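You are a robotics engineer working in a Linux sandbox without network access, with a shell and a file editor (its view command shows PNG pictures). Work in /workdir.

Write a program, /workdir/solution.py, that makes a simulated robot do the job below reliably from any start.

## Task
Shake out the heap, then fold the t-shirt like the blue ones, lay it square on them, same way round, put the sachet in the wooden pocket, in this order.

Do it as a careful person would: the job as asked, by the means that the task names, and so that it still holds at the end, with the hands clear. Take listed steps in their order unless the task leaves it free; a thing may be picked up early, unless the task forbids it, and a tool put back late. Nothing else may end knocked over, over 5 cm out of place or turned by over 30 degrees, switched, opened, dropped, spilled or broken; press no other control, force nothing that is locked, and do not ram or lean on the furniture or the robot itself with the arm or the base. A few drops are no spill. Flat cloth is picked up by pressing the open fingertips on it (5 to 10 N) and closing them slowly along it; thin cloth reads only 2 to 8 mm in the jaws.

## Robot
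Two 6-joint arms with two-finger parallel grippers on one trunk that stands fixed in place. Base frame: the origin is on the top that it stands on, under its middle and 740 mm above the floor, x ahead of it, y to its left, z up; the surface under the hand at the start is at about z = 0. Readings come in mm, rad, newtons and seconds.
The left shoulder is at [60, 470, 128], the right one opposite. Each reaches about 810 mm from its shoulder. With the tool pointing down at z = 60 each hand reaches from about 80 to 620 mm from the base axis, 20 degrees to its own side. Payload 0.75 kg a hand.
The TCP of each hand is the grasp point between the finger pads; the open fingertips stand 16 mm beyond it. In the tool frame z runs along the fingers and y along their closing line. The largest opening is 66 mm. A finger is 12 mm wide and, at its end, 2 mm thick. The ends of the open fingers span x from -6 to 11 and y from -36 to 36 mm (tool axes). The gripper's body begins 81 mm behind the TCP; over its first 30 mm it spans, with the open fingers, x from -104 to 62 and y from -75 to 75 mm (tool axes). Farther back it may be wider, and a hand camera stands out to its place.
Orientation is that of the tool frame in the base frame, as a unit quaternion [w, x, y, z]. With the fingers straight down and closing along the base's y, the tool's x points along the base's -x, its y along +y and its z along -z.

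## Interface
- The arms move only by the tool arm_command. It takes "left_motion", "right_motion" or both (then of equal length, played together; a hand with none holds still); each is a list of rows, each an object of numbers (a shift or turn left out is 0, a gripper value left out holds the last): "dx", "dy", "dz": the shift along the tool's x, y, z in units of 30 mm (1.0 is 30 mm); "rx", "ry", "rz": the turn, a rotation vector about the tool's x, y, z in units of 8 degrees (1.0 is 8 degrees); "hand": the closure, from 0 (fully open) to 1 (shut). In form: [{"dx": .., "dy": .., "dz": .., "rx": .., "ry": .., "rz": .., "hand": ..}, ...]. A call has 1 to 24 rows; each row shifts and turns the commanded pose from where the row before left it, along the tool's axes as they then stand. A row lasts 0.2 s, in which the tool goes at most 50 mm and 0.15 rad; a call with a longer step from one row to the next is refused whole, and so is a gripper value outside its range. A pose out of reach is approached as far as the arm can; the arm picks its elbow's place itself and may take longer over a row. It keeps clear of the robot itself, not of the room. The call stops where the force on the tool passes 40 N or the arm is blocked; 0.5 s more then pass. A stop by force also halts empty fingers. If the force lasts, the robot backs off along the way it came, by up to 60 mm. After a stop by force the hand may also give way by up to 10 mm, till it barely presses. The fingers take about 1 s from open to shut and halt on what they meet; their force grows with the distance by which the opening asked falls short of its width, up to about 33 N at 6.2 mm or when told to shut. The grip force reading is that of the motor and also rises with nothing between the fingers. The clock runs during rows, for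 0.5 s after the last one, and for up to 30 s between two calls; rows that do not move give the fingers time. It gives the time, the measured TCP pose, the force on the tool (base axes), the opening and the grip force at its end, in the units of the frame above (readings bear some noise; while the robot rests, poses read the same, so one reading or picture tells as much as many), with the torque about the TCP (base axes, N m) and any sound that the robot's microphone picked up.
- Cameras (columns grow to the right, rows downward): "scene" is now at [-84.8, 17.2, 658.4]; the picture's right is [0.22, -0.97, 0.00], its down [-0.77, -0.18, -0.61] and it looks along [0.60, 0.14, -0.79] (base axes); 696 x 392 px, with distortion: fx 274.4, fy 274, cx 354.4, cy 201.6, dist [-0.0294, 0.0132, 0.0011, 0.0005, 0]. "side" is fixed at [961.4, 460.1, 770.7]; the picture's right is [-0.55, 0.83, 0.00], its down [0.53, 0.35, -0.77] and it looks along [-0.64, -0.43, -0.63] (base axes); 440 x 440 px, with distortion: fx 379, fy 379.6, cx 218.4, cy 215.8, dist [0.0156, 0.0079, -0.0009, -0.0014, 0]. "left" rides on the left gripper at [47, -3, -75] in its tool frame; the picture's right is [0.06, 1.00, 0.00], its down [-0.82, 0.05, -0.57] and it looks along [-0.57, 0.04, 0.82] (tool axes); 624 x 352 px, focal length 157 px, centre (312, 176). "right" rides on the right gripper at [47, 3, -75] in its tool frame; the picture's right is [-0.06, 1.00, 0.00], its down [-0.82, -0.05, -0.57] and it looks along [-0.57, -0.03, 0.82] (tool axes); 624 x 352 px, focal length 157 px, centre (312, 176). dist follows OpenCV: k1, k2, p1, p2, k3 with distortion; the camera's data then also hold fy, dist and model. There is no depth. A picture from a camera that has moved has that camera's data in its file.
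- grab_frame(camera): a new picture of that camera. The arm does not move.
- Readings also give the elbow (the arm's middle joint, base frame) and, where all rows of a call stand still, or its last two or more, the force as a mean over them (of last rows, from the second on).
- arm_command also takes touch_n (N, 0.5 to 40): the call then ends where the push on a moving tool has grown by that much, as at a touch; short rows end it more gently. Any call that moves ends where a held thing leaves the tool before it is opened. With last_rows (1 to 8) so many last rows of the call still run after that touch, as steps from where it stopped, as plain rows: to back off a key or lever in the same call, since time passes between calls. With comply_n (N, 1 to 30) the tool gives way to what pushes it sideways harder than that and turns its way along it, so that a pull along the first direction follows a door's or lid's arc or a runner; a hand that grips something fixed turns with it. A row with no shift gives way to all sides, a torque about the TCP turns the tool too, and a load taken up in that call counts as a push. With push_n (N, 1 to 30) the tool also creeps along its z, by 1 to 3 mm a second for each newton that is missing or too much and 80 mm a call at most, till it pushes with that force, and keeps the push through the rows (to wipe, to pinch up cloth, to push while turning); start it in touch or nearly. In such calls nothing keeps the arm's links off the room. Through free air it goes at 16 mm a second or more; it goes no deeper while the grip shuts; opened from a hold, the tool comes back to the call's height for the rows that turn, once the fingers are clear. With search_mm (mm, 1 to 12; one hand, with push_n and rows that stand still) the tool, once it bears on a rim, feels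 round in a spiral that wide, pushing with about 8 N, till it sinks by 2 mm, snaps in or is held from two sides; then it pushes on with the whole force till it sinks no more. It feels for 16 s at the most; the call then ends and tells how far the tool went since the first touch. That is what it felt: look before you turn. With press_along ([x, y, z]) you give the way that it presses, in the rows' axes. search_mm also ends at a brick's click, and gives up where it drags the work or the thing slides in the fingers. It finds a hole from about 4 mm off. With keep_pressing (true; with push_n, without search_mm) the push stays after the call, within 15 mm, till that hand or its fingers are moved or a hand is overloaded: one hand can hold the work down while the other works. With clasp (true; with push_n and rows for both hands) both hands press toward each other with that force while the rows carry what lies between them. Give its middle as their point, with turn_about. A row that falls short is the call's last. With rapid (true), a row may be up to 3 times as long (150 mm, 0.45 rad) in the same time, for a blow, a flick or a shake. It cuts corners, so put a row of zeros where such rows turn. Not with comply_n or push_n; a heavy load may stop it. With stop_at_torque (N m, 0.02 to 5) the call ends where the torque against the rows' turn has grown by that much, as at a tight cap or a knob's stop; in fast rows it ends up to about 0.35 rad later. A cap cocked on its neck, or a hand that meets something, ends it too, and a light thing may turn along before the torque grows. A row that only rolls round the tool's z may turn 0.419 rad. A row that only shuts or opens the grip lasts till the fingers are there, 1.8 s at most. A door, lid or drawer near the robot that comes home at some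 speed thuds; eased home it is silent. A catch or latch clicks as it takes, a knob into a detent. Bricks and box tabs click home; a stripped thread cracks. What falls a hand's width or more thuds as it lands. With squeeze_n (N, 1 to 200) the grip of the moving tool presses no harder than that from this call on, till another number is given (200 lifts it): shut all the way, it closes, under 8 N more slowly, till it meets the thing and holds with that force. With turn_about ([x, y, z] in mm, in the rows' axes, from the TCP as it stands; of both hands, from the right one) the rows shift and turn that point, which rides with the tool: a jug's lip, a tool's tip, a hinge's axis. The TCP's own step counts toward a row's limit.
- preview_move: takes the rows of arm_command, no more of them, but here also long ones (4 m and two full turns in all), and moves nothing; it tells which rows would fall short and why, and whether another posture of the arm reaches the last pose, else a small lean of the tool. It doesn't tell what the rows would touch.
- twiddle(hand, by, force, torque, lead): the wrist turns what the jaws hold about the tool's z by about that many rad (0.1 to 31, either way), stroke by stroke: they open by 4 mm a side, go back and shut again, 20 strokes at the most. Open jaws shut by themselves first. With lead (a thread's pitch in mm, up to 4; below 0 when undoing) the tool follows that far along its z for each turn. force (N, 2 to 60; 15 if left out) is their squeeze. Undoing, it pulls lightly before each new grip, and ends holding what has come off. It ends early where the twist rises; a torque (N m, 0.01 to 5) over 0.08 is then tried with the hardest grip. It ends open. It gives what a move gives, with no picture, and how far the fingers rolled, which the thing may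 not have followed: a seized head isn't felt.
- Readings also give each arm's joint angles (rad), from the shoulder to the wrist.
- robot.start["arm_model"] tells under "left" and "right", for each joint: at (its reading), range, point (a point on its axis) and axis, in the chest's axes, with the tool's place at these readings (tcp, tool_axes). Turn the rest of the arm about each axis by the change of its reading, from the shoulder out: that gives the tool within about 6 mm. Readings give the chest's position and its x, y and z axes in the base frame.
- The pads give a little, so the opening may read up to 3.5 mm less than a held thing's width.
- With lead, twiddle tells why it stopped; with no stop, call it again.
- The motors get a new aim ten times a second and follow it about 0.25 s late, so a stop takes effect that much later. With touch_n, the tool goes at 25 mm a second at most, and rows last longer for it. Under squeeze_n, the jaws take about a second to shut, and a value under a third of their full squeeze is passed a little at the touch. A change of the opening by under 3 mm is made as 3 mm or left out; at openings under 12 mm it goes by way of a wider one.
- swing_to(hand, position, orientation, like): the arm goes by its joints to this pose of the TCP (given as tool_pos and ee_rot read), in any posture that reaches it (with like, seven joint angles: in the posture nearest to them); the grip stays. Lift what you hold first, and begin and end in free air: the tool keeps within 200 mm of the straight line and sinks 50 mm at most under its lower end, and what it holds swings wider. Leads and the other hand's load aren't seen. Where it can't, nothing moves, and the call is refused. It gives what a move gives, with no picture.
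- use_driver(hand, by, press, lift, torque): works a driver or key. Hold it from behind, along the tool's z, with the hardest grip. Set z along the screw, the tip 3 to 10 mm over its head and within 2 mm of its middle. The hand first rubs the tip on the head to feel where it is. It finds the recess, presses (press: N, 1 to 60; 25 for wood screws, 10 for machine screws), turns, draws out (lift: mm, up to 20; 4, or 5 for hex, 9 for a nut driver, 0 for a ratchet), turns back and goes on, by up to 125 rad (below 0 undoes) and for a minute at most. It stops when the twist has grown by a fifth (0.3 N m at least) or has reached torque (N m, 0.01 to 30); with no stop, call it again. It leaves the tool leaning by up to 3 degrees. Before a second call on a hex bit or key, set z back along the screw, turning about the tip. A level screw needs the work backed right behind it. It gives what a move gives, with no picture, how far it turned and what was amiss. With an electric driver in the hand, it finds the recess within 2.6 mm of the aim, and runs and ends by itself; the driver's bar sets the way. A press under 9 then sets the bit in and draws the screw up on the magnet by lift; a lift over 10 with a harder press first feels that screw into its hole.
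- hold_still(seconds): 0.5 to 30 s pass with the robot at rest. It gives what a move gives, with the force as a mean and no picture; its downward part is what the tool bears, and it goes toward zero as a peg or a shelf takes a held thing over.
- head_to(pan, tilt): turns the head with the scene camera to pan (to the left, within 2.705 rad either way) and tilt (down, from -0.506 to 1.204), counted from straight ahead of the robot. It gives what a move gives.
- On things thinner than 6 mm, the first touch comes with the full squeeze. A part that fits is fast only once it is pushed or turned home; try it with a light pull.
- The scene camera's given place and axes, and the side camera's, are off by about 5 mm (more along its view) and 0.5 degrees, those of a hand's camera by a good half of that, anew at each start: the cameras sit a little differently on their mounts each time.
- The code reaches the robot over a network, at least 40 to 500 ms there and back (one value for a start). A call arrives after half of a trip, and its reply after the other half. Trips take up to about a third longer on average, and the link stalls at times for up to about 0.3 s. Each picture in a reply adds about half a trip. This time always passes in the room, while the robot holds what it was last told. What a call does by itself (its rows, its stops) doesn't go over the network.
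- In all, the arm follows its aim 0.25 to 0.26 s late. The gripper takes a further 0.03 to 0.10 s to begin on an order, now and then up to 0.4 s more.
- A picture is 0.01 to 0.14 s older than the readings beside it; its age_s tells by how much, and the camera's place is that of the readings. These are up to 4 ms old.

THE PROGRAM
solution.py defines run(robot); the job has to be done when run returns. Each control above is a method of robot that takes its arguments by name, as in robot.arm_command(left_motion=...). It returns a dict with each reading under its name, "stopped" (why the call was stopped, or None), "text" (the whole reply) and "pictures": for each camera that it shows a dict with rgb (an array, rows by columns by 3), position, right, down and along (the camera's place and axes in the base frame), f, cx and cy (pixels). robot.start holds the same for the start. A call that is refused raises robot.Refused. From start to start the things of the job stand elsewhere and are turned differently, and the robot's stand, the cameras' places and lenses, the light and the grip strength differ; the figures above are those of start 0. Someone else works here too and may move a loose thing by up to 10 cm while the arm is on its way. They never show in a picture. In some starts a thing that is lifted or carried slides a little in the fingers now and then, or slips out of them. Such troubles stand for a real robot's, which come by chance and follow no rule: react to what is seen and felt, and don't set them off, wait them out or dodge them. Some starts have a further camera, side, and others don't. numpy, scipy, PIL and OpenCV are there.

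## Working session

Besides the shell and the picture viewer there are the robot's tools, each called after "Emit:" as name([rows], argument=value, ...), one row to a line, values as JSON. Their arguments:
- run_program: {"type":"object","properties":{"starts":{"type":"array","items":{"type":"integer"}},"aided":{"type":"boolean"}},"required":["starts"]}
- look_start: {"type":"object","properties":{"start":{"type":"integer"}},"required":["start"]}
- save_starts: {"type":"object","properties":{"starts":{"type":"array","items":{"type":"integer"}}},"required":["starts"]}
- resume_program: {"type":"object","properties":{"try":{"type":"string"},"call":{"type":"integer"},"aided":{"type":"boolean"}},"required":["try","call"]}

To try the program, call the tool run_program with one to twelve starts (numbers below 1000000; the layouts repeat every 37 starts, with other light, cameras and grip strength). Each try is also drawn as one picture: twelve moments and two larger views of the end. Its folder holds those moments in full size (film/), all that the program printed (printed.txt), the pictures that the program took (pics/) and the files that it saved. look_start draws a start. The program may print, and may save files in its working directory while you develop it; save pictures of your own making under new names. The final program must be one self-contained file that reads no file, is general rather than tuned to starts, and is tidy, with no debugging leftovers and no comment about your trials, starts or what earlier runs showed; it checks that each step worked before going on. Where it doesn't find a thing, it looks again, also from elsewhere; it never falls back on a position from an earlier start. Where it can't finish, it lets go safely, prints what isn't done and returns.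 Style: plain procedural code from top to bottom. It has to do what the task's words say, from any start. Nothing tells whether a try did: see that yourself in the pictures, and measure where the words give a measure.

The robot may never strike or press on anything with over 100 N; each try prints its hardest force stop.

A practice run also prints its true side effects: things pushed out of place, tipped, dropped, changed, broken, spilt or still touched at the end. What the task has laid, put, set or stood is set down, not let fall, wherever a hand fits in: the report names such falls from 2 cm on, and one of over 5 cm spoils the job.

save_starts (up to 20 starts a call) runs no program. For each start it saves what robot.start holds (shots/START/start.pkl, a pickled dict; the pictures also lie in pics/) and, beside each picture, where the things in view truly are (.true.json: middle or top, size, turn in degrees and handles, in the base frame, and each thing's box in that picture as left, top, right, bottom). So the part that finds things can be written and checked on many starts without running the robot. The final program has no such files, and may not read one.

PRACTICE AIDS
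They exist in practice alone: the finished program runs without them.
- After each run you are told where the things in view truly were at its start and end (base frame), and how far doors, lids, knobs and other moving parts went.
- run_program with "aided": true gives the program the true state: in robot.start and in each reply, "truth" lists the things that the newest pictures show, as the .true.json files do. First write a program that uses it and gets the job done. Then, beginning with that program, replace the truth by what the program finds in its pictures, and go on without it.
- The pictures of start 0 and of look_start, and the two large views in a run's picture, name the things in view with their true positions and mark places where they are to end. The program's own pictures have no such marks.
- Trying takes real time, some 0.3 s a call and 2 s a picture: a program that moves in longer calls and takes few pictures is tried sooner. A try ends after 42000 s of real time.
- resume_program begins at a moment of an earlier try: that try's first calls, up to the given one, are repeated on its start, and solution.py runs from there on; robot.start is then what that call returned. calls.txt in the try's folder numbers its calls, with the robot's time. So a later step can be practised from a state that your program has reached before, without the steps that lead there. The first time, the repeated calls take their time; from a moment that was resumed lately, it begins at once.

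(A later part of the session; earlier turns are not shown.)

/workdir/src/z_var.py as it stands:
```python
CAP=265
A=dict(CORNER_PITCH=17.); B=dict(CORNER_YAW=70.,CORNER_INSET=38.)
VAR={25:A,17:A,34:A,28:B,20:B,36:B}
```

View /workdir/view/m.png

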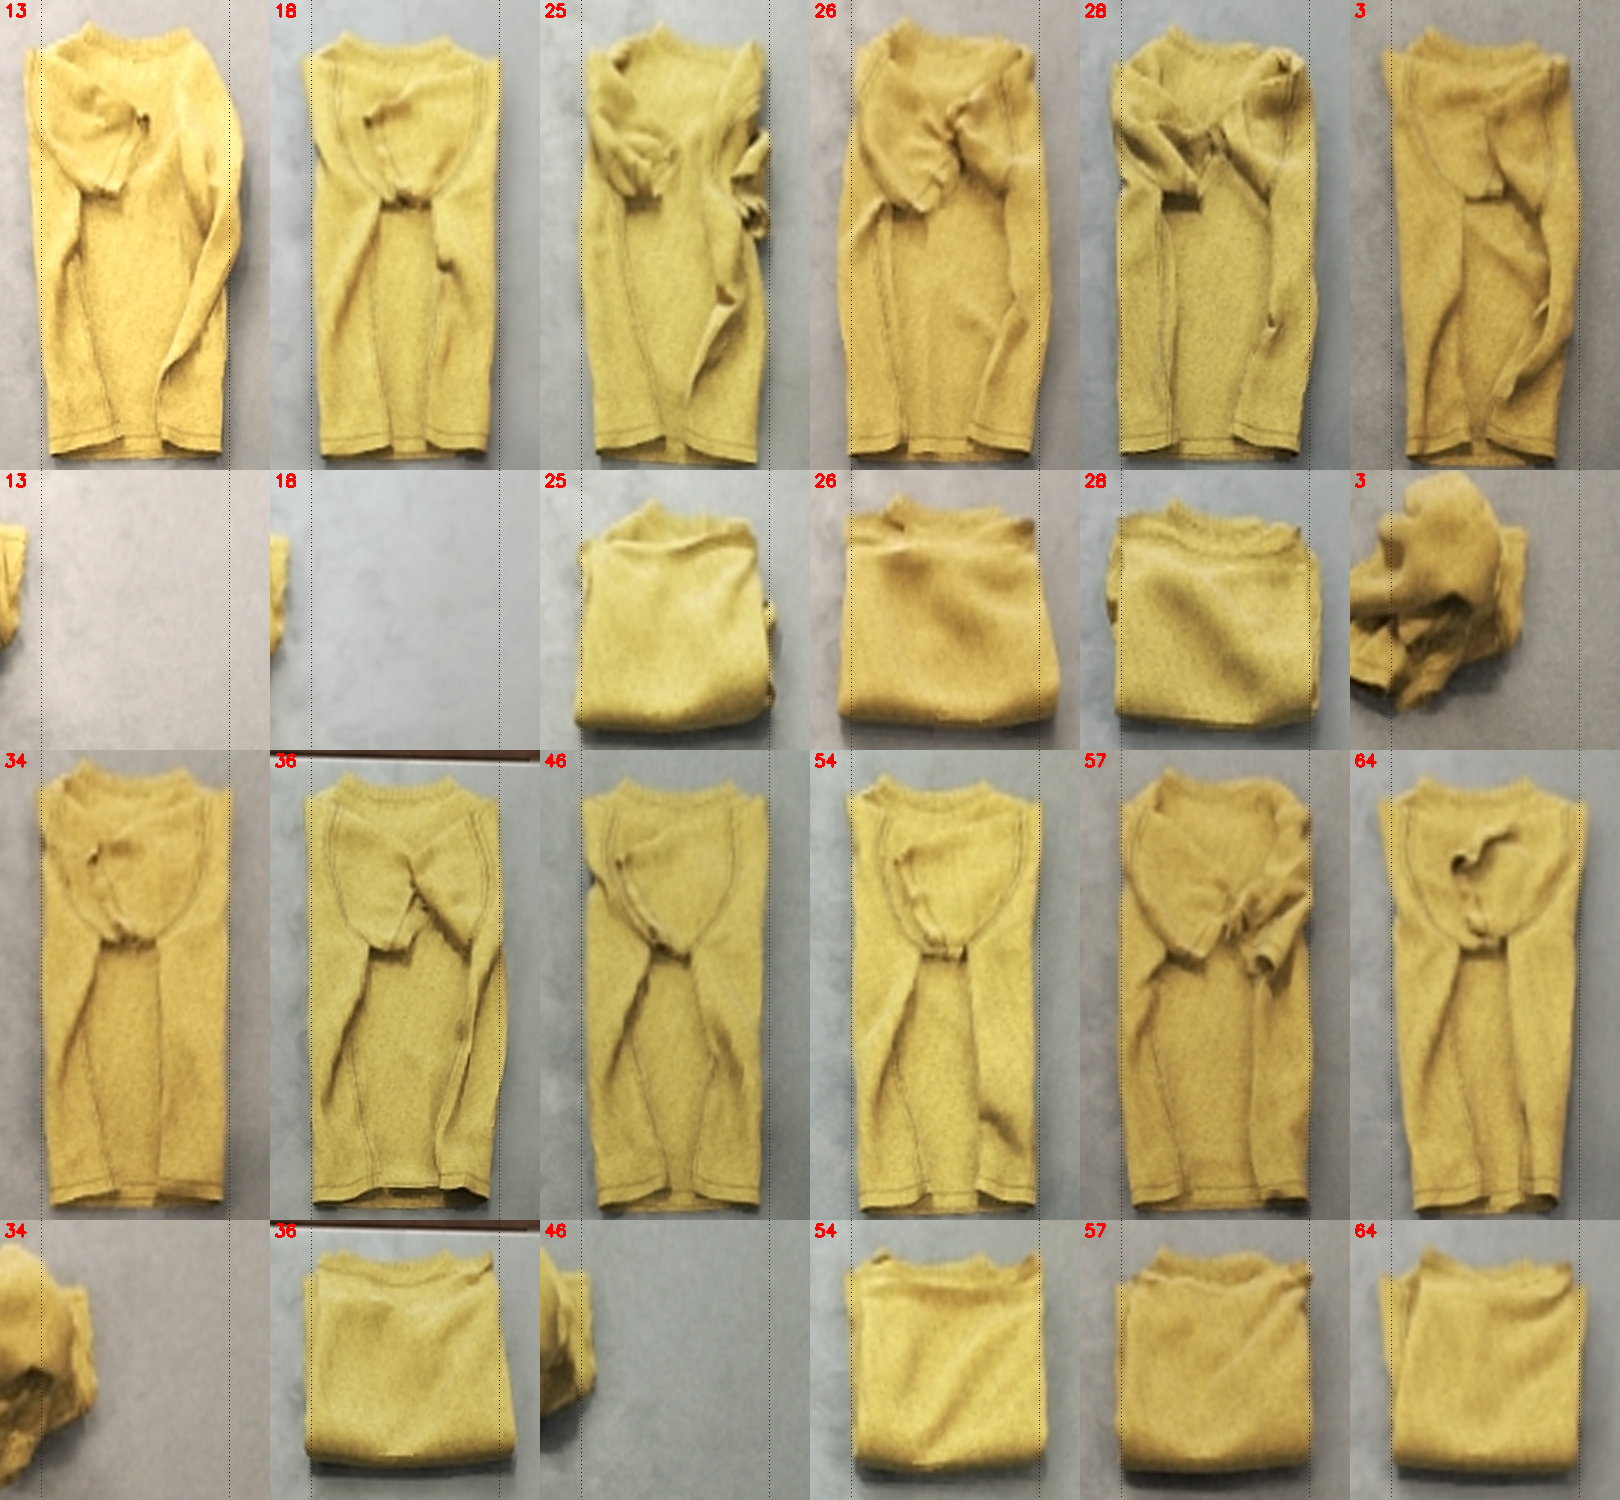

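```bash
cd /workdir && cat build.sh && wc -l src/*.py && cat src/a_head.py
```

```text
#!/bin/bash
# build.sh dev|final [extra files]
cd /workdir/src
if [ "$1" = final ]; then cat a_head.py b_vision.py c_steps.py | grep -v '  #dev$' > /workdir/solution.py
else shift; cat a_head.py b_vision.py c_steps.py z_dev.py z_var.py "$@" > /workdir/solution.py; fi
python3 -m py_compile /workdir/solution.py && wc -l /workdir/solution.py && date
  317 src/a_head.py
  393 src/b_vision.py
  702 src/c_steps.py
   59 src/x_exp.py
   46 src/z_dev.py
    3 src/z_var.py
 1520 total
"""Shake out a t-shirt, fold it, lay it on its pile and put the sachet in the wooden pocket.

Both hands spread the heap, take the shirt by its hem, shake it and lay it out front down. They fold in its sides and
fold the hem onto the shoulders. Only one arm reaches the pile, so the board under it is slid nearer while both hands
turn the folded shirt over onto the pile, and is then slid back. The sachet comes last.

Lengths are in mm and headings in degrees. A frame is (x, y, heading) on the table; in it, u runs along the heading
and v to its left. A hand's place is that of its fingertips. A step that fails raises RuntimeError with the reason.
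"""
from contextlib import suppress

import cv2
import numpy as np
from numpy.linalg import norm
from scipy import ndimage, optimize
from scipy.spatial.transform import Rotation

HANDS = ('left', 'right')
SIDE = {'left': 1, 'right': -1}
SHOULDER = {'left': np.array([60., 470., 128.]), 'right': np.array([60., -470., 128.])}
UPPER_ARM, FOREARM, WRIST_TO_TIP, TCP_TO_TIP = 305.9, 300., 216., 16.
FULL_OPENING = 66.
FAST = 95.                                  # mm a row, in free air

SHIRT_WIDTH = 316.
PILE = np.array([229., 189.])
PILE_TOP = 50.
BOARD = np.array([340., 230.])
BOARD_TOP, POCKET_FLOOR = 6., 8.
BOARD_MIDDLE, PILE_MIDDLE = 129., 177.      # how far these lie beyond the middle of the pocket

CORNER_BITE, CORNER_INSET = 36., 30.        # the grip on a corner of the folded shirt
CORNER_YAW, CORNER_PITCH = 55., 24.
LAY_YAW, LAY_PITCH, LAY_HEIGHT = 45., 22., 14.      # the hands as they set it on the pile

CELL = 2.                                   # the grid on which the table is seen from above
ORIGIN = np.array([-100., -700.])
GRID = np.stack(np.meshgrid(np.arange(-100, 880, CELL), np.arange(-700, 700, CELL)), -1)

S = {}                                      # the robot, its newest readings, its orders and what it has learnt


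# Geometry

def vec(*values):
    return np.array(values, float)


def unit(v):
    return v / max(norm(v), 1e-9)


def perp(v):
    return vec(-v[1], v[0])


def along(degrees):
    return vec(np.cos(np.radians(degrees)), np.sin(np.radians(degrees)))


def heading(v):
    return float(np.degrees(np.arctan2(v[1], v[0])))


def on_level(xy, z):
    xy = np.asarray(xy, float)[..., :2]
    return np.concatenate([xy, np.full(xy.shape[:-1] + (1,), float(z))], -1)


def place(points, frame):
    """Points given in a frame, on the table."""
    points = np.asarray(points, float)
    return frame[:2] + points[..., :1] * along(frame[2]) + points[..., 1:2] * perp(along(frame[2]))


def to_frame(points, frame):
    return (points[..., :2] - frame[:2]) @ np.column_stack([along(frame[2]), perp(along(frame[2]))])


def spot(frame, hand, u, v):
    """The point u along a frame and v out to this hand's side of it."""
    return place((u, v * SIDE[hand]), frame)


def outward(frame, hand):
    return perp(along(frame[2])) * SIDE[hand]


def rotation(vector):
    return Rotation.from_rotvec(vector).as_matrix()


def turn_from(a, b):
    return Rotation.from_matrix(a.T @ b).as_rotvec()


def blend(a, b, share):
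    return a @ rotation(share * turn_from(a, b))


def tipped(R, toward, degrees):
    """The orientation R with its fingers swung toward a heading."""
    return rotation(on_level(perp(along(toward)), 0) * -np.radians(degrees)) @ R


def facing(head, tilt=0.):
    """A hand whose fingers close across that heading and lean that far toward it."""
    return tipped(np.column_stack([on_level(-along(head), 0), on_level(perp(along(head)), 0), (0, 0, -1)]), head, tilt)


# What the arms reach

def bearing(hand, p):
    return heading(p[:2] - SHOULDER[hand][:2])


def distance(hand, p):
    return norm(p[..., :2] - SHOULDER[hand][:2], axis=-1)


def joints(hand, p, R):
    """The joint angles with the elbow up, or None if the arm is too short."""
    wrist = p - WRIST_TO_TIP * R[:, 2] - SHOULDER[hand]
    bend = (wrist @ wrist - UPPER_ARM ** 2 - FOREARM ** 2) / (2 * UPPER_ARM * FOREARM)
    if abs(bend) > 1:
        return None
    pan, elbow = np.arctan2(wrist[1], wrist[0]), np.arccos(bend)
    lean = np.arctan2(norm(wrist[:2]), wrist[2]) - np.arctan2(FOREARM * np.sin(elbow), UPPER_ARM + FOREARM * bend)
    M = (rotation((0, 0, pan)) @ rotation((0, lean + elbow, 0))).T @ R
    return vec(pan, lean - 0.197, elbow + 0.197, np.arctan2(M[1, 2], M[0, 2]), np.arccos(np.clip(M[2, 2], -1, 1)),
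               np.arctan2(M[2, 1], -M[2, 0]))


def reaches(hand, p, R):
    q = joints(hand, p, R)
    return q is not None and (q[1:] > (-1.7, 0.72, -2.8, 0.15, -2.95)).all() \
        and (q[1:] < (1.17, 2.9, 2.8, 2.12, 2.95)).all()


def leaning(hand, points, head, least=0, pitch=(0, 0), most=56):
    """A hand with that heading, tilted no more than it takes to reach all the points."""
    for tilt in np.arange(least, most + 1, 2.):
        R = tipped(facing(head, tilt), *pitch)
        if all(reaches(hand, p, R) for p in points):
            break
    else: log('   no reach', hand, np.round(points))  #dev
    return R


def point(xy, z, R, closed=None, pace=None):
    """A waypoint; without a closure the fingers stay as they are."""
    return on_level(xy, z), R, closed, pace


def way(hand, xy, z, R, closed=None, pace=None):
    """A waypoint, tilted away from the shoulder if the arm needs that."""
    p = on_level(xy, z)
    tilted = (tipped(R, bearing(hand, p), tilt) for tilt in range(0, 80, 2))
    return p, next((Q for Q in tilted if reaches(hand, p, Q)), R), closed, pace


def aloft(hand, xy, z, least):
    """A waypoint with the hand pointing away from its shoulder."""
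    return point(xy, z, leaning(hand, [on_level(xy, z)], bearing(hand, xy), least, most=88))


def raised(hand, z, pace=None):
    p, R = S['aim'][hand]
    return way(hand, p, max(p[2], z), R, None, pace)


def parked(hand, x=200, y=420):
    return point((x, y * SIDE[hand]), 265, facing(-25 * SIDE[hand], 20), None, FAST)


# Moving

def measured(hand):
    w, x, y, z = S['reading'][hand + '_ee_rot']
    R = Rotation.from_quat([x, y, z, w]).as_matrix()
    return S['reading'][hand + '_tool_pos'] + TCP_TO_TIP * R[:, 2], R


def aim(hand):
    return S['aim'][hand][0]


def lag(hand):
    """Where the soft arm has got to, less where it was sent."""
    return measured(hand)[0] - aim(hand)


def force(hand):
    return vec(*S['reading'][hand + '_force'])


def opening(hand):
    return S['reading'][hand + '_gripper_width']


def holds(hand):
    return S['closed'][hand] == 1 and opening(hand) > 0.7


def closure(mm):
    return float(np.clip(1 - mm / FULL_OPENING, 0, 1))


def rows_for(hand, path):
    """The rows that lead a hand through a list of (place, orientation, closure), and whether they are rapid."""
    rows, rapid = [], False
    for p, R, closed in path:
        p0, R0 = S['aim'][hand]
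        shift, turn = R0.T @ (p - p0 - TCP_TO_TIP * (R - R0)[:, 2]), turn_from(R0, R)
        rapid = rapid or norm(shift) > 49.5 or norm(turn) > 0.148
        values = *shift / 30, *np.degrees(turn) / 8, closed
        rows.append(dict(zip(('dx', 'dy', 'dz', 'rx', 'ry', 'rz', 'hand'), map(float, values))))
        S['aim'][hand], S['closed'][hand] = (p, R), closed
    return rows, rapid


def play(paths):
    """Play the hands' paths together; gives the reason if they were cut short."""
    count = max(map(len, paths.values()))
    for first in range(0, count, 24):
        call = {}
        for hand, path in paths.items():
            call[hand + '_motion'], rapid = rows_for(hand, (path + path[-1:] * count)[first:min(first + 24, count)])
            if rapid:
                call['rapid'] = True
            if S['told'][hand] != S['squeeze']:
                call['squeeze_n'] = S['told'][hand] = S['squeeze']
        S['reading'] = S['robot'].arm_command(**call)
        short = [line for line in S['reading']['text'].splitlines() if 'out of reach' in line]
        if S['reading']['stopped'] or short:
            S['aim'].update({hand: measured(hand) for hand in paths})
            log('   STOPPED', S['reading']['time_s'], S['reading']['stopped'], short)  #dev
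            return S['reading']['stopped'] or short[0]
    return None


def wrist_turn(hand, a, b):
    """The turn from waypoint a to b, the long way round where the short one passes the wrist's stop."""
    turn, qa, qb = turn_from(a[1], b[1]), joints(hand, *a[:2]), joints(hand, *b[:2])
    if qa is not None and qb is not None and abs(turn[2]) > 1 and abs(qb[5] - qa[5] - turn[2]) > 4:
        return turn * (1 - 2 * np.pi / norm(turn))
    return turn


def route(ways, pace=45., spin=0.14):
    """Cut equally long lists of waypoints into rows, so that the hands pass them together."""
    now = {hand: (*S['aim'][hand], S['closed'][hand]) for hand in ways}
    paths = {hand: [] for hand in ways}
    for leg in zip(*ways.values()):
        step = min(goal[3] or pace for goal in leg)
        goals = {hand: (p, R, now[hand][2] if closed is None else closed) for hand, (p, R, closed, _) in zip(ways, leg)}
        [log('   unreachable?', h, np.round(g[0]), joints(h, *g[:2])) for h, g in goals.items() if not reaches(h, *g[:2])]  #dev
        turns = {hand: wrist_turn(hand, now[hand], goals[hand]) for hand in ways}
        count = int(np.ceil(max(1, *(norm(goals[hand][0] - now[hand][0]) / step for hand in ways),
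                                *(norm(turn) / spin / max(1, step / 50) for turn in turns.values()))))
        for hand, (p, _, closed) in goals.items():
            p0, R0, _ = now[hand]
            paths[hand] += [(p0 + (p - p0) * k, R0 @ rotation(turns[hand] * k), closed)
                            for k in np.arange(1, count + 1) / count]
        now = goals
    return paths


def insist(trouble):
    if trouble:
        raise RuntimeError(trouble)


def go(ways, pace=45., spin=0.14):
    insist(play(route(ways, pace, spin)))


def carry(ways, pace=45.):
    """Move hands that hold something, and check that they still do."""
    go(ways, pace)
    insist(not all(map(holds, ways)) and 'a hand lost what it held')


def set_fingers(hands, closed, rows=1):
    play({hand: [(*S['aim'][hand], k) for k in np.linspace(S['closed'][hand], closed, rows + 1)[1:]] for hand in hands})


def park(hands, *where):
    """Take open hands up and out of the picture."""
    for _ in range(3):
        if not play(route({hand: [raised(hand, 150, FAST), parked(hand, *where)] for hand in hands})):
            return


def let_go(hands, width=24, sweep=None, stay_near=False):
    """Open the fingers, draw them out of the cloth by sweep, and park."""
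    first, ways = {}, {}
    for hand in hands:
        p, R = S['aim'][hand]
        first[hand] = [(p, R, closure(max(14, opening(hand) + 8) if sweep else width))]
        q = p[:2] + (sweep[hand] if sweep else 0)
        ways[hand] = [way(hand, q, p[2] + 8, R, closure(width), 14), way(hand, q, p[2] + 45, R, None, 30)]
        if not stay_near:
            ways[hand] += [way(hand, q - 25 * along(bearing(hand, q)), max(125, p[2] + 60), R, None, FAST),
                           parked(hand)]
    if play({hand: first[hand] + rest for hand, rest in route(ways).items()}):
        park(hands)


def shake(times):
    paths = {}
    for hand in HANDS:
        p, R = S['aim'][hand]
        paths[hand] = ([(p - (0, 0, 80), R, 1.)] * 2 + [(p, R, 1.)] * 2) * times
    insist(play(paths))
```

```bash
cd /workdir && cat src/b_vision.py
```

```text
# Pictures, seen from above

def picture(camera):
    return S['robot'].grab_frame(camera=camera)['pictures'][camera]


def project(cam, points):
    d = points - cam['position']
    depth = d @ cam['along']
    x, y = d @ cam['right'] / depth, d @ cam['down'] / depth
    k1, k2, p1, p2, k3 = cam.get('dist', [0] * 5)
    r2 = x * x + y * y
    gain = 1 + r2 * (k1 + r2 * (k2 + r2 * k3))
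    u = cam['cx'] + cam['f'] * (x * gain + 2 * p1 * x * y + p2 * (r2 + 2 * x * x))
    v = cam['cy'] + cam.get('fy', cam['f']) * (y * gain + p1 * (r2 + 2 * y * y) + 2 * p2 * x * y)
    return np.where((depth > 0.3 * norm(d, axis=-1))[..., None], np.stack([u, v], -1), -9).astype(np.float32)


def plan_view(cam, z):
    rgb = cv2.GaussianBlur(cam['rgb'].astype(np.float32), (0, 0), 0.6)
    return cv2.remap(rgb, project(cam, on_level(GRID, z)), None, cv2.INTER_LINEAR)


def table_grey(cam):
    """The colour that this picture gives the grey table."""
    if 'grey' not in cam:
        rgb = plan_view(cam, 0)[(np.abs(GRID[..., 0] - 300) < 220) & (np.abs(GRID[..., 1]) < 520)]
        rgb = rgb[(rgb.min(1) > 45) & (rgb.max(1) < 1.35 * rgb.min(1))]
        enough = len(rgb) > 200
        cam['grey'] = np.median(rgb[rgb[:, 1] >= np.percentile(rgb[:, 1], 35)], 0) if enough else vec(150, 150, 145)
    return cam['grey']


def sort_colours(cam, rgb):
    level = np.log(rgb / table_grey(cam) + 0.02)
    rg, gb, light = level[..., 0] - level[..., 1], level[..., 1] - level[..., 2], np.exp(level.max(-1))
    return {'yellow': (light > 0.16) & (gb > 0.24) & (gb > 2.15 * rg),
            'red': (light > 0.16) & (rg > 0.42) & (gb < 1.2 * rg),
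            'purple': (light > 0.16) & (rg > 0.05) & (gb < -0.07) & (rg - gb > 0.17),
            'wood': (light > 0.3) & (rg > 0.07) & (gb > 0.08) & (gb <= 2.15 * rg),
            'blue': (light > 0.3) & (rg < -0.075) & (rg + gb < -0.17),
            'grey': (light > 0.33) & (np.abs(rg + 0.01) < 0.1) & (np.abs(gb) < 0.17),
            'seen': ~grown(light <= 0.03, 4)}


def colours(cam, z):
    """A mask on the grid for each colour, for things at the height z."""
    return sort_colours(cam, plan_view(cam, z))


def hand_picture(hand):
    """A picture from a hand's camera with its own fingers blacked out."""
    cam = picture(hand)
    row, column = np.indices(cam['rgb'].shape[:2])
    between = np.abs(column - cam['cx']) < 0.77 * opening(hand) - 9 + 0.25 * (row - 143)
    cam['rgb'] = np.maximum(cam['rgb'], 1) * ((row < 134) | (between & (row < 260)))[..., None]
    return cam


# Masks on the grid

def cells(points):
    return (points[..., :2] - ORIGIN) / CELL


def sample(image, points):
    c = cells(points)
    return ndimage.map_coordinates(image.astype(np.float32), [c[..., 1], c[..., 0]], order=1)


def disc(mm):
    return cv2.getStructuringElement(cv2.MORPH_ELLIPSE, (2 * round(mm / CELL) + 1,) * 2)


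def grown(mask, mm):
    return cv2.dilate(mask.astype(np.uint8), disc(mm)) > 0


def bridged(mask, mm):
    return cv2.morphologyEx(mask.astype(np.uint8), cv2.MORPH_CLOSE, disc(mm)) > 0


def solid_part(mask, mm):
    return cv2.morphologyEx(mask.astype(np.uint8), cv2.MORPH_OPEN, disc(mm)) > 0


def around(xy, mm):
    return norm(GRID - xy[:2], axis=-1) < mm


def clearance(mask):
    """The distance from the mask, below zero inside it."""
    outside, inside = ndimage.distance_transform_edt(~mask), ndimage.distance_transform_edt(mask)
    return (outside - inside + np.where(mask, 0.5, -0.5)) * CELL


def blob(mask, least_area, bridge=3):
    """The largest patch of the mask, or None if it is too small."""
    labels, count = ndimage.label(solid_part(bridged(mask, bridge), 4))
    sizes = np.bincount(labels.ravel())[1:]
    if count == 0 or sizes.max() * CELL ** 2 < least_area:
        return None
    return ndimage.binary_fill_holes(labels == 1 + sizes.argmax())


def outline(mask, step=3.):
    """Evenly spaced points round the mask, anticlockwise."""
    contour = max(cv2.findContours(mask.astype(np.uint8), cv2.RETR_EXTERNAL, cv2.CHAIN_APPROX_NONE)[0], key=len)
    ring = contour[:, 0] * CELL + ORIGIN
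    if cv2.contourArea(ring.astype(np.float32), True) < 0:
        ring = ring[::-1]
    ring = ndimage.gaussian_filter1d(ring, 1.2, axis=0, mode='wrap')
    ring = np.vstack([ring, ring[:1]])
    walked = np.r_[0, np.cumsum(norm(np.diff(ring, axis=0), axis=1))]
    return np.column_stack([np.interp(np.arange(0, walked[-1], step), walked, ring[:, k]) for k in (0, 1)])


def free_edge(mask, hidden, gap=7):
    """The points of an outline that do not border on what may hide more of the thing."""
    edge = outline(mask)
    return edge[sample(grown(hidden, gap), edge) < 0.5]


# Finding the table, the board, the pile and the sachet

def prism(corners, bottom, top):
    return np.array([(u, s * v, z) for u, v in corners for s in (-1, 1) for z in (bottom, top)], float)


def fit_solid(cam, edge, z, solid, guesses, spread=3.):
    """The frame in which a convex solid, as the camera draws it on level z, has that edge; and the error."""
    eye = cam['position']

    def misfit(frame):
        drawn = eye[:2] + (place(solid, frame) - eye[:2]) * (z - eye[2]) / (solid[:, 2:] - eye[2])
        hull = drawn[cv2.convexHull(drawn.astype(np.float32), returnPoints=False)[:, 0]]
        sides = np.roll(hull, -1, 0) - hull
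        normals = np.c_[sides[:, 1], -sides[:, 0]] / norm(sides, axis=1)[:, None]
        return (edge @ normals.T - (hull * normals).sum(1)).max(1)

    fits = [optimize.least_squares(misfit, guess, loss='cauchy', f_scale=spread, max_nfev=30) for guess in guesses]
    best = min(fits, key=lambda fit: fit.cost)
    return best.x, np.median(np.abs(best.fun))


def find_table(cam):
    c = colours(cam, 0)
    arms = (GRID[..., 0] < 240) & (np.abs(GRID[..., 1]) > 380)
    top = bridged((c['grey'] | c['yellow']) & ~arms, 4)
    main = blob(solid_part(top, 20), 100000)
    if main is None:
        return None
    pile = blob(c['blue'] & grown(main, 260), 15000)
    if pile is not None:
        main |= grown(pile, 110) & solid_part(top, 10) & (GRID[..., 0] < GRID[main][:, 0].max())
    hull = cv2.convexHull(cells(GRID[main]).round().astype(np.int32))
    return cv2.fillConvexPoly(np.zeros(main.shape, np.uint8), hull, 1) > 0


def find_board(cam, near=None, top='blue'):
    """The board's frame: the middle of its pocket and the heading from there to the pile, whose top has that colour."""
    c = colours(cam, 4)
    wood = c['wood'] & c['seen'] & grown(S['table'], 6)
    if near is None:
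        pile = blob(c[top] & grown(S['table'], 60), 15000)
        wood = None if pile is None else blob(wood & around(GRID[pile].mean(0), 300), 3500, 5)
        if wood is None:
            return None
        pocket = GRID[np.unravel_index(clearance(wood).argmin(), wood.shape)]
        near = vec(*pocket, heading(GRID[pile].mean(0) - pocket))
    else:
        wood = blob(wood & around(place((70, 0), near), 290), 3000, 5)
        if wood is None:
            return None
    edge = free_edge(wood, solid_part(c['blue'] | c['yellow'] | c['purple'], 5) | ~c['seen'])
    edge = edge[sample(grown(solid_part(c['grey'], 3), 10), edge) > 0.5]
    if len(edge) < 40:
        return None
    solid = prism([(BOARD_MIDDLE + s * BOARD[0] / 2, BOARD[1] / 2) for s in (-1, 1)], 0, BOARD_TOP)
    board, error = fit_solid(cam, edge, 4, solid, [near + (0, 0, turn) for turn in (-15, 0, 15)], 2.)
    return board if error < 3 and abs(board[2] - near[2]) < 40 else None


def match_board(cam, near, side):
    """The frame close to near in which the board's edges, at the pocket and on one side, part wood from table."""
    rgb = cv2.GaussianBlur(cam['rgb'].astype(np.float32), (0, 0), 1.)
    warmth = np.log((rgb[..., 0] + 6) / (rgb[..., 2] + 6))
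    seen = cv2.erode((cam['rgb'].max(-1) > 0).astype(np.uint8), np.ones((7, 7)))
    end = [(BOARD_MIDDLE - BOARD[0] / 2, s * v, -1, 0) for s in (-1, 1) for v in range(72, 112, 4)]
    flank = [(u, side * BOARD[1] / 2, 0, side) for u in range(-36, 64, 5)]
    marks, normals = np.hsplit(np.array(end + flank, float), 2)
    level = np.where(((to_frame(cam['position'], near) - marks) * normals).sum(1) > 0, 1., BOARD_TOP)
    shifts = np.stack(np.meshgrid(*[np.arange(-30, 31, 1.5)] * 2), -1).reshape(-1, 2)
    best = (-np.inf,)
    for turn in np.arange(-7.5, 8, 1.5):
        step, visible = 0, 1
        for depth in (-4.5, -1.5, 1.5, 4.5):
            points = shifts[:, None] + place(marks + depth * normals, near + (0, 0, turn))
            pixels = project(cam, np.dstack([points, np.broadcast_to(level, points.shape[:2])]))
            step = step - np.sign(depth) * cv2.remap(warmth, pixels, None, cv2.INTER_LINEAR) / 2
            visible = visible * cv2.remap(seen, pixels, None, cv2.INTER_NEAREST)
        votes = np.tanh(step / 0.35) * visible
        score = votes.sum(1) - 0.002 * (shifts ** 2).sum(1) - 0.02 * turn ** 2
        i = score.argmax()
        if score[i] > best[0]:
            best = score[i], near + (*shifts[i], turn), min(votes[i, :len(end)].sum(), votes[i, len(end):].sum())
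    return best[1] if best[2] > 3.5 else None


def find_pile(cam, board):
    """The pile's frame: its middle and the heading from its collars to its far end."""
    usual = vec(*place((PILE_MIDDLE, -2), board), board[2])
    c = colours(cam, 42)
    blue = blob(c['blue'] & around(usual, 230), 25000)
    if blue is None:
        return None
    solid = prism([(110, 78), (100, 89), (-88, 90), (-112, 48)], 40, 43)
    pile, error = fit_solid(cam, free_edge(blue, ~c['seen']), 42, solid, [usual])
    return pile if error < 4 and norm(pile[:2] - usual[:2]) > 20 else usual


def find_sachet(cam, room):
    c = colours(cam, 11)
    patch = blob(c['purple'] & c['seen'] & room, 700, 9)
    edge = [] if patch is None else free_edge(patch, ~c['seen'], 3)
    if len(edge) < 25:
        return None
    guesses = [vec(*GRID[patch].mean(0), turn) for turn in (0, 45, 90, 135)]
    sachet, error = fit_solid(cam, edge, 11, prism([(-31, 20), (31, 20)], 4, 19), guesses)
    return sachet if error < 4 else None


# Finding and measuring the shirt

def find_shirt(cam, z=4):
    c = colours(cam, z)
    yellow = c['yellow'] & grown(S['table'], 10)
    return blob(yellow | (c['red'] & ~c['wood'] & grown(yellow, 8) & S['table']), 8000)


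def shows_print(cam, shirt):
    return (solid_part(colours(cam, 6)['red'], 2) & ~grown(~shirt, 8)).sum() * CELL ** 2 > 250


def far_ends(cam, shirt):
    """The two ends of the heap, the left one first; lengths along the line of sight are partly its height."""
    edge = outline(shirt, 4.)
    sight = unit(edge.mean(0) - cam['position'][:2])
    d = edge[:, None] - edge
    length = np.hypot(0.8 * d @ sight, d @ perp(sight)) * (d[..., 1] > 0.7 * np.abs(d[..., 0]))
    return edge[list(np.unravel_index(length.argmax(), length.shape))]


def corners(edge, arm=11):
    back, ahead = np.roll(edge, arm, 0) - edge, np.roll(edge, -arm, 0) - edge
    angle = np.degrees(np.arctan2(ahead[:, 0] * back[:, 1] - ahead[:, 1] * back[:, 0], (ahead * back).sum(1))) % 360
    return np.flatnonzero((angle == ndimage.minimum_filter1d(angle, arm, mode='wrap')) & (angle < 140))


def find_hem(shirt):
    """The misfit and the two corners of what looks most like the hem; the shirt lies left of the way between them."""
    edge = outline(shirt)
    found, best, steps = corners(edge), (np.inf, None), np.arange(5, 45)
    for i in found:
        for j in found:
            width, count = norm(edge[j] - edge[i]), (j - i) % len(edge)
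            if not 215 < width < 350 or 3 * count > 1.45 * width:
                continue
            across = unit(edge[j] - edge[i])
            bow = np.abs((np.roll(edge, -i, 0)[:count] - edge[i]) @ perp(across)).mean()
            lean = sum(np.abs((edge[(k + sign * steps) % len(edge)] - edge[k]) @ across).mean()
                       for k, sign in ((i, -1), (j, 1)))
            misfit = abs(width - SHIRT_WIDTH + 4) / 20 + bow / 5 + lean / 16
            if misfit < best[0]:
                best = misfit, edge[[i, j]]
    return best


def half_outline(shirt, frame, hand):
    """The outline in a frame, with v counted toward this hand's side."""
    return to_frame(outline(shirt, 2.), frame) * (1, SIDE[hand])


def reach_at(edge, u):
    """How far out such an outline goes at u."""
    return edge[np.abs(edge[:, 0] - u) < 5, 1].max(initial=0)


def side_line(edge, first, last):
    """Offset and slope of the outer edge between two values of u."""
    us = np.arange(first, last, 8.)
    vs = np.array([reach_at(edge, u) for u in us])
    return optimize.least_squares(lambda line: line[0] + line[1] * us - vs, [np.median(vs), 0], loss='soft_l1',
                                  f_scale=2., x_scale=[1, 0.01]).x


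def centred(shirt, frame, first, last):
    """The frame moved onto the line midway between the shirt's sides, and the width there."""
    left, right = (side_line(half_outline(shirt, frame, hand), first, last) for hand in HANDS)
    offset, slope = (left - right) / 2
    width = (left + right) @ (1, (first + last) / 2)
    return vec(*place((0, offset), frame), frame[2] + np.degrees(np.arctan(slope))), width


def ends_at(shirt, frame, v, within):
    """Where the shirt begins and ends along the frame, in a band about v."""
    inside = to_frame(GRID[shirt], frame)
    us = inside[np.abs(inside[:, 1] - v) < within, 0]
    insist(len(us) == 0 and 'the t-shirt has left its place')
    return us.min(), us.max()


def flat_frame(shirt, hem):
    """The frame at the middle of the hem if the shirt lies flat and straight before the robot, else None."""
    frame = vec(*hem.mean(0), heading(perp(hem[1] - hem[0])))
    for _ in range(2):
        frame, width = centred(shirt, frame, 25, 215)
    body = [(u, v) for u in range(15, 400, 6) for v in range(-140, 141, 7) if u < 400 - 0.4 * max(abs(v) - 55, 0)]
    covered = sample(shirt, place(body, frame)).mean()
    log('   frame', np.round(frame, 1), 'width', round(width), 'cover', round(float(covered), 3))  #dev
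    in_reach = 70 < frame[0] < 200 and abs(frame[1]) < 160 and abs(frame[2]) < 20
    return frame if covered > 0.93 and 285 < width < 335 and in_reach else None


def edge_along(c, p, out, span):
    """How far from p the yellow ends on the line along out, or None."""
    steps = np.arange(-span, span, 1.)
    line = p + steps[:, None] * out
    yellow, seen = (np.mean([sample(c[name], line + k * perp(out)) for k in (-4, 0, 4)], 0)
                    for name in ('yellow', 'seen'))
    score = np.cumsum((yellow - 0.5) * seen)
    i = score.argmax()
    return steps[i] if score[i] > 1.5 and score[i] - score[-1] > 1.5 else None


def match_shirt(hand, c, shirt, target):
    """Learn by how much this hand's camera puts the shirt, around target, off the scene camera's."""
    def window(image, middle, size):
        i, j = cells(middle).round().astype(int)
        return np.pad(image.astype(np.float32), size)[j:j + 2 * size + 1, i:i + 2 * size + 1]

    def squares(size):
        k = (np.arange(-size, size + 1, dtype=np.float32) * CELL) ** 2
        return k[:, None] + k

    size, leeway, expected = 55, 14, target + S['offset'][hand]
    weight = window(c['seen'], expected, size) * np.exp(-squares(size) / 5000)
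    yellow = window(c['yellow'], expected, size)
    miss = cv2.matchTemplate(window(shirt, target, size + leeway), weight * (1 - 2 * yellow), cv2.TM_CCORR)
    miss += (weight * yellow).sum()
    row, column = np.unravel_index((miss + 0.12 * squares(leeway)).argmin(), miss.shape)
    log('   match', hand, S['offset'][hand] - vec(column - leeway, row - leeway) * CELL, 'miss', round(float(miss[row, column] / weight.sum()), 3))  #dev
    insist(miss[row, column] > 0.15 * weight.sum() and 'the t-shirt is not where it was seen')
    S['offset'][hand] = S['offset'][hand] - vec(column - leeway, row - leeway) * CELL
    S['offsets'][hand].append(S['offset'][hand])


def scene_error():
    """What both hands agree on in their offsets is the scene camera's own error."""
    return np.mean([np.mean(S['offsets'][hand] or [vec(0, 0)], 0) for hand in HANDS], 0)


# Looking for things

def search(name, find):
    """The scene picture and what find makes of it; the head and the empty arms move until it shows the thing."""
    for view, arms in (((0, 1.0), None), ((0.4, 0.9), None), ((-0.4, 0.9), None), ((0, 0.85), (330, 560)),
                       ((0.4, 1.1), None), ((-0.4, 1.1), (260, 300))):
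        if arms:
            park(HANDS, *arms)
        if view != S['view']:
            S['view'], S['reading'] = view, S['robot'].head_to(pan=view[0], tilt=view[1])
        cam = picture('scene')
        found = find(cam)
        if found is not None:
            return cam, found
        log('   not found', name, view)  #dev
    raise RuntimeError(f'the {name} is not to be seen')


def look_at_shirt():
    return search('t-shirt', find_shirt)[1]


def look_at_board():
    def find(cam):
        boards = (find_board(cam, near, top) for near, top in ((S['board'], 'blue'), (None, 'blue'), (None, 'yellow')))
        return next((board for board in boards if board is not None), None)

    S['board'] = search('board', find)[1]
    return S['board']
```

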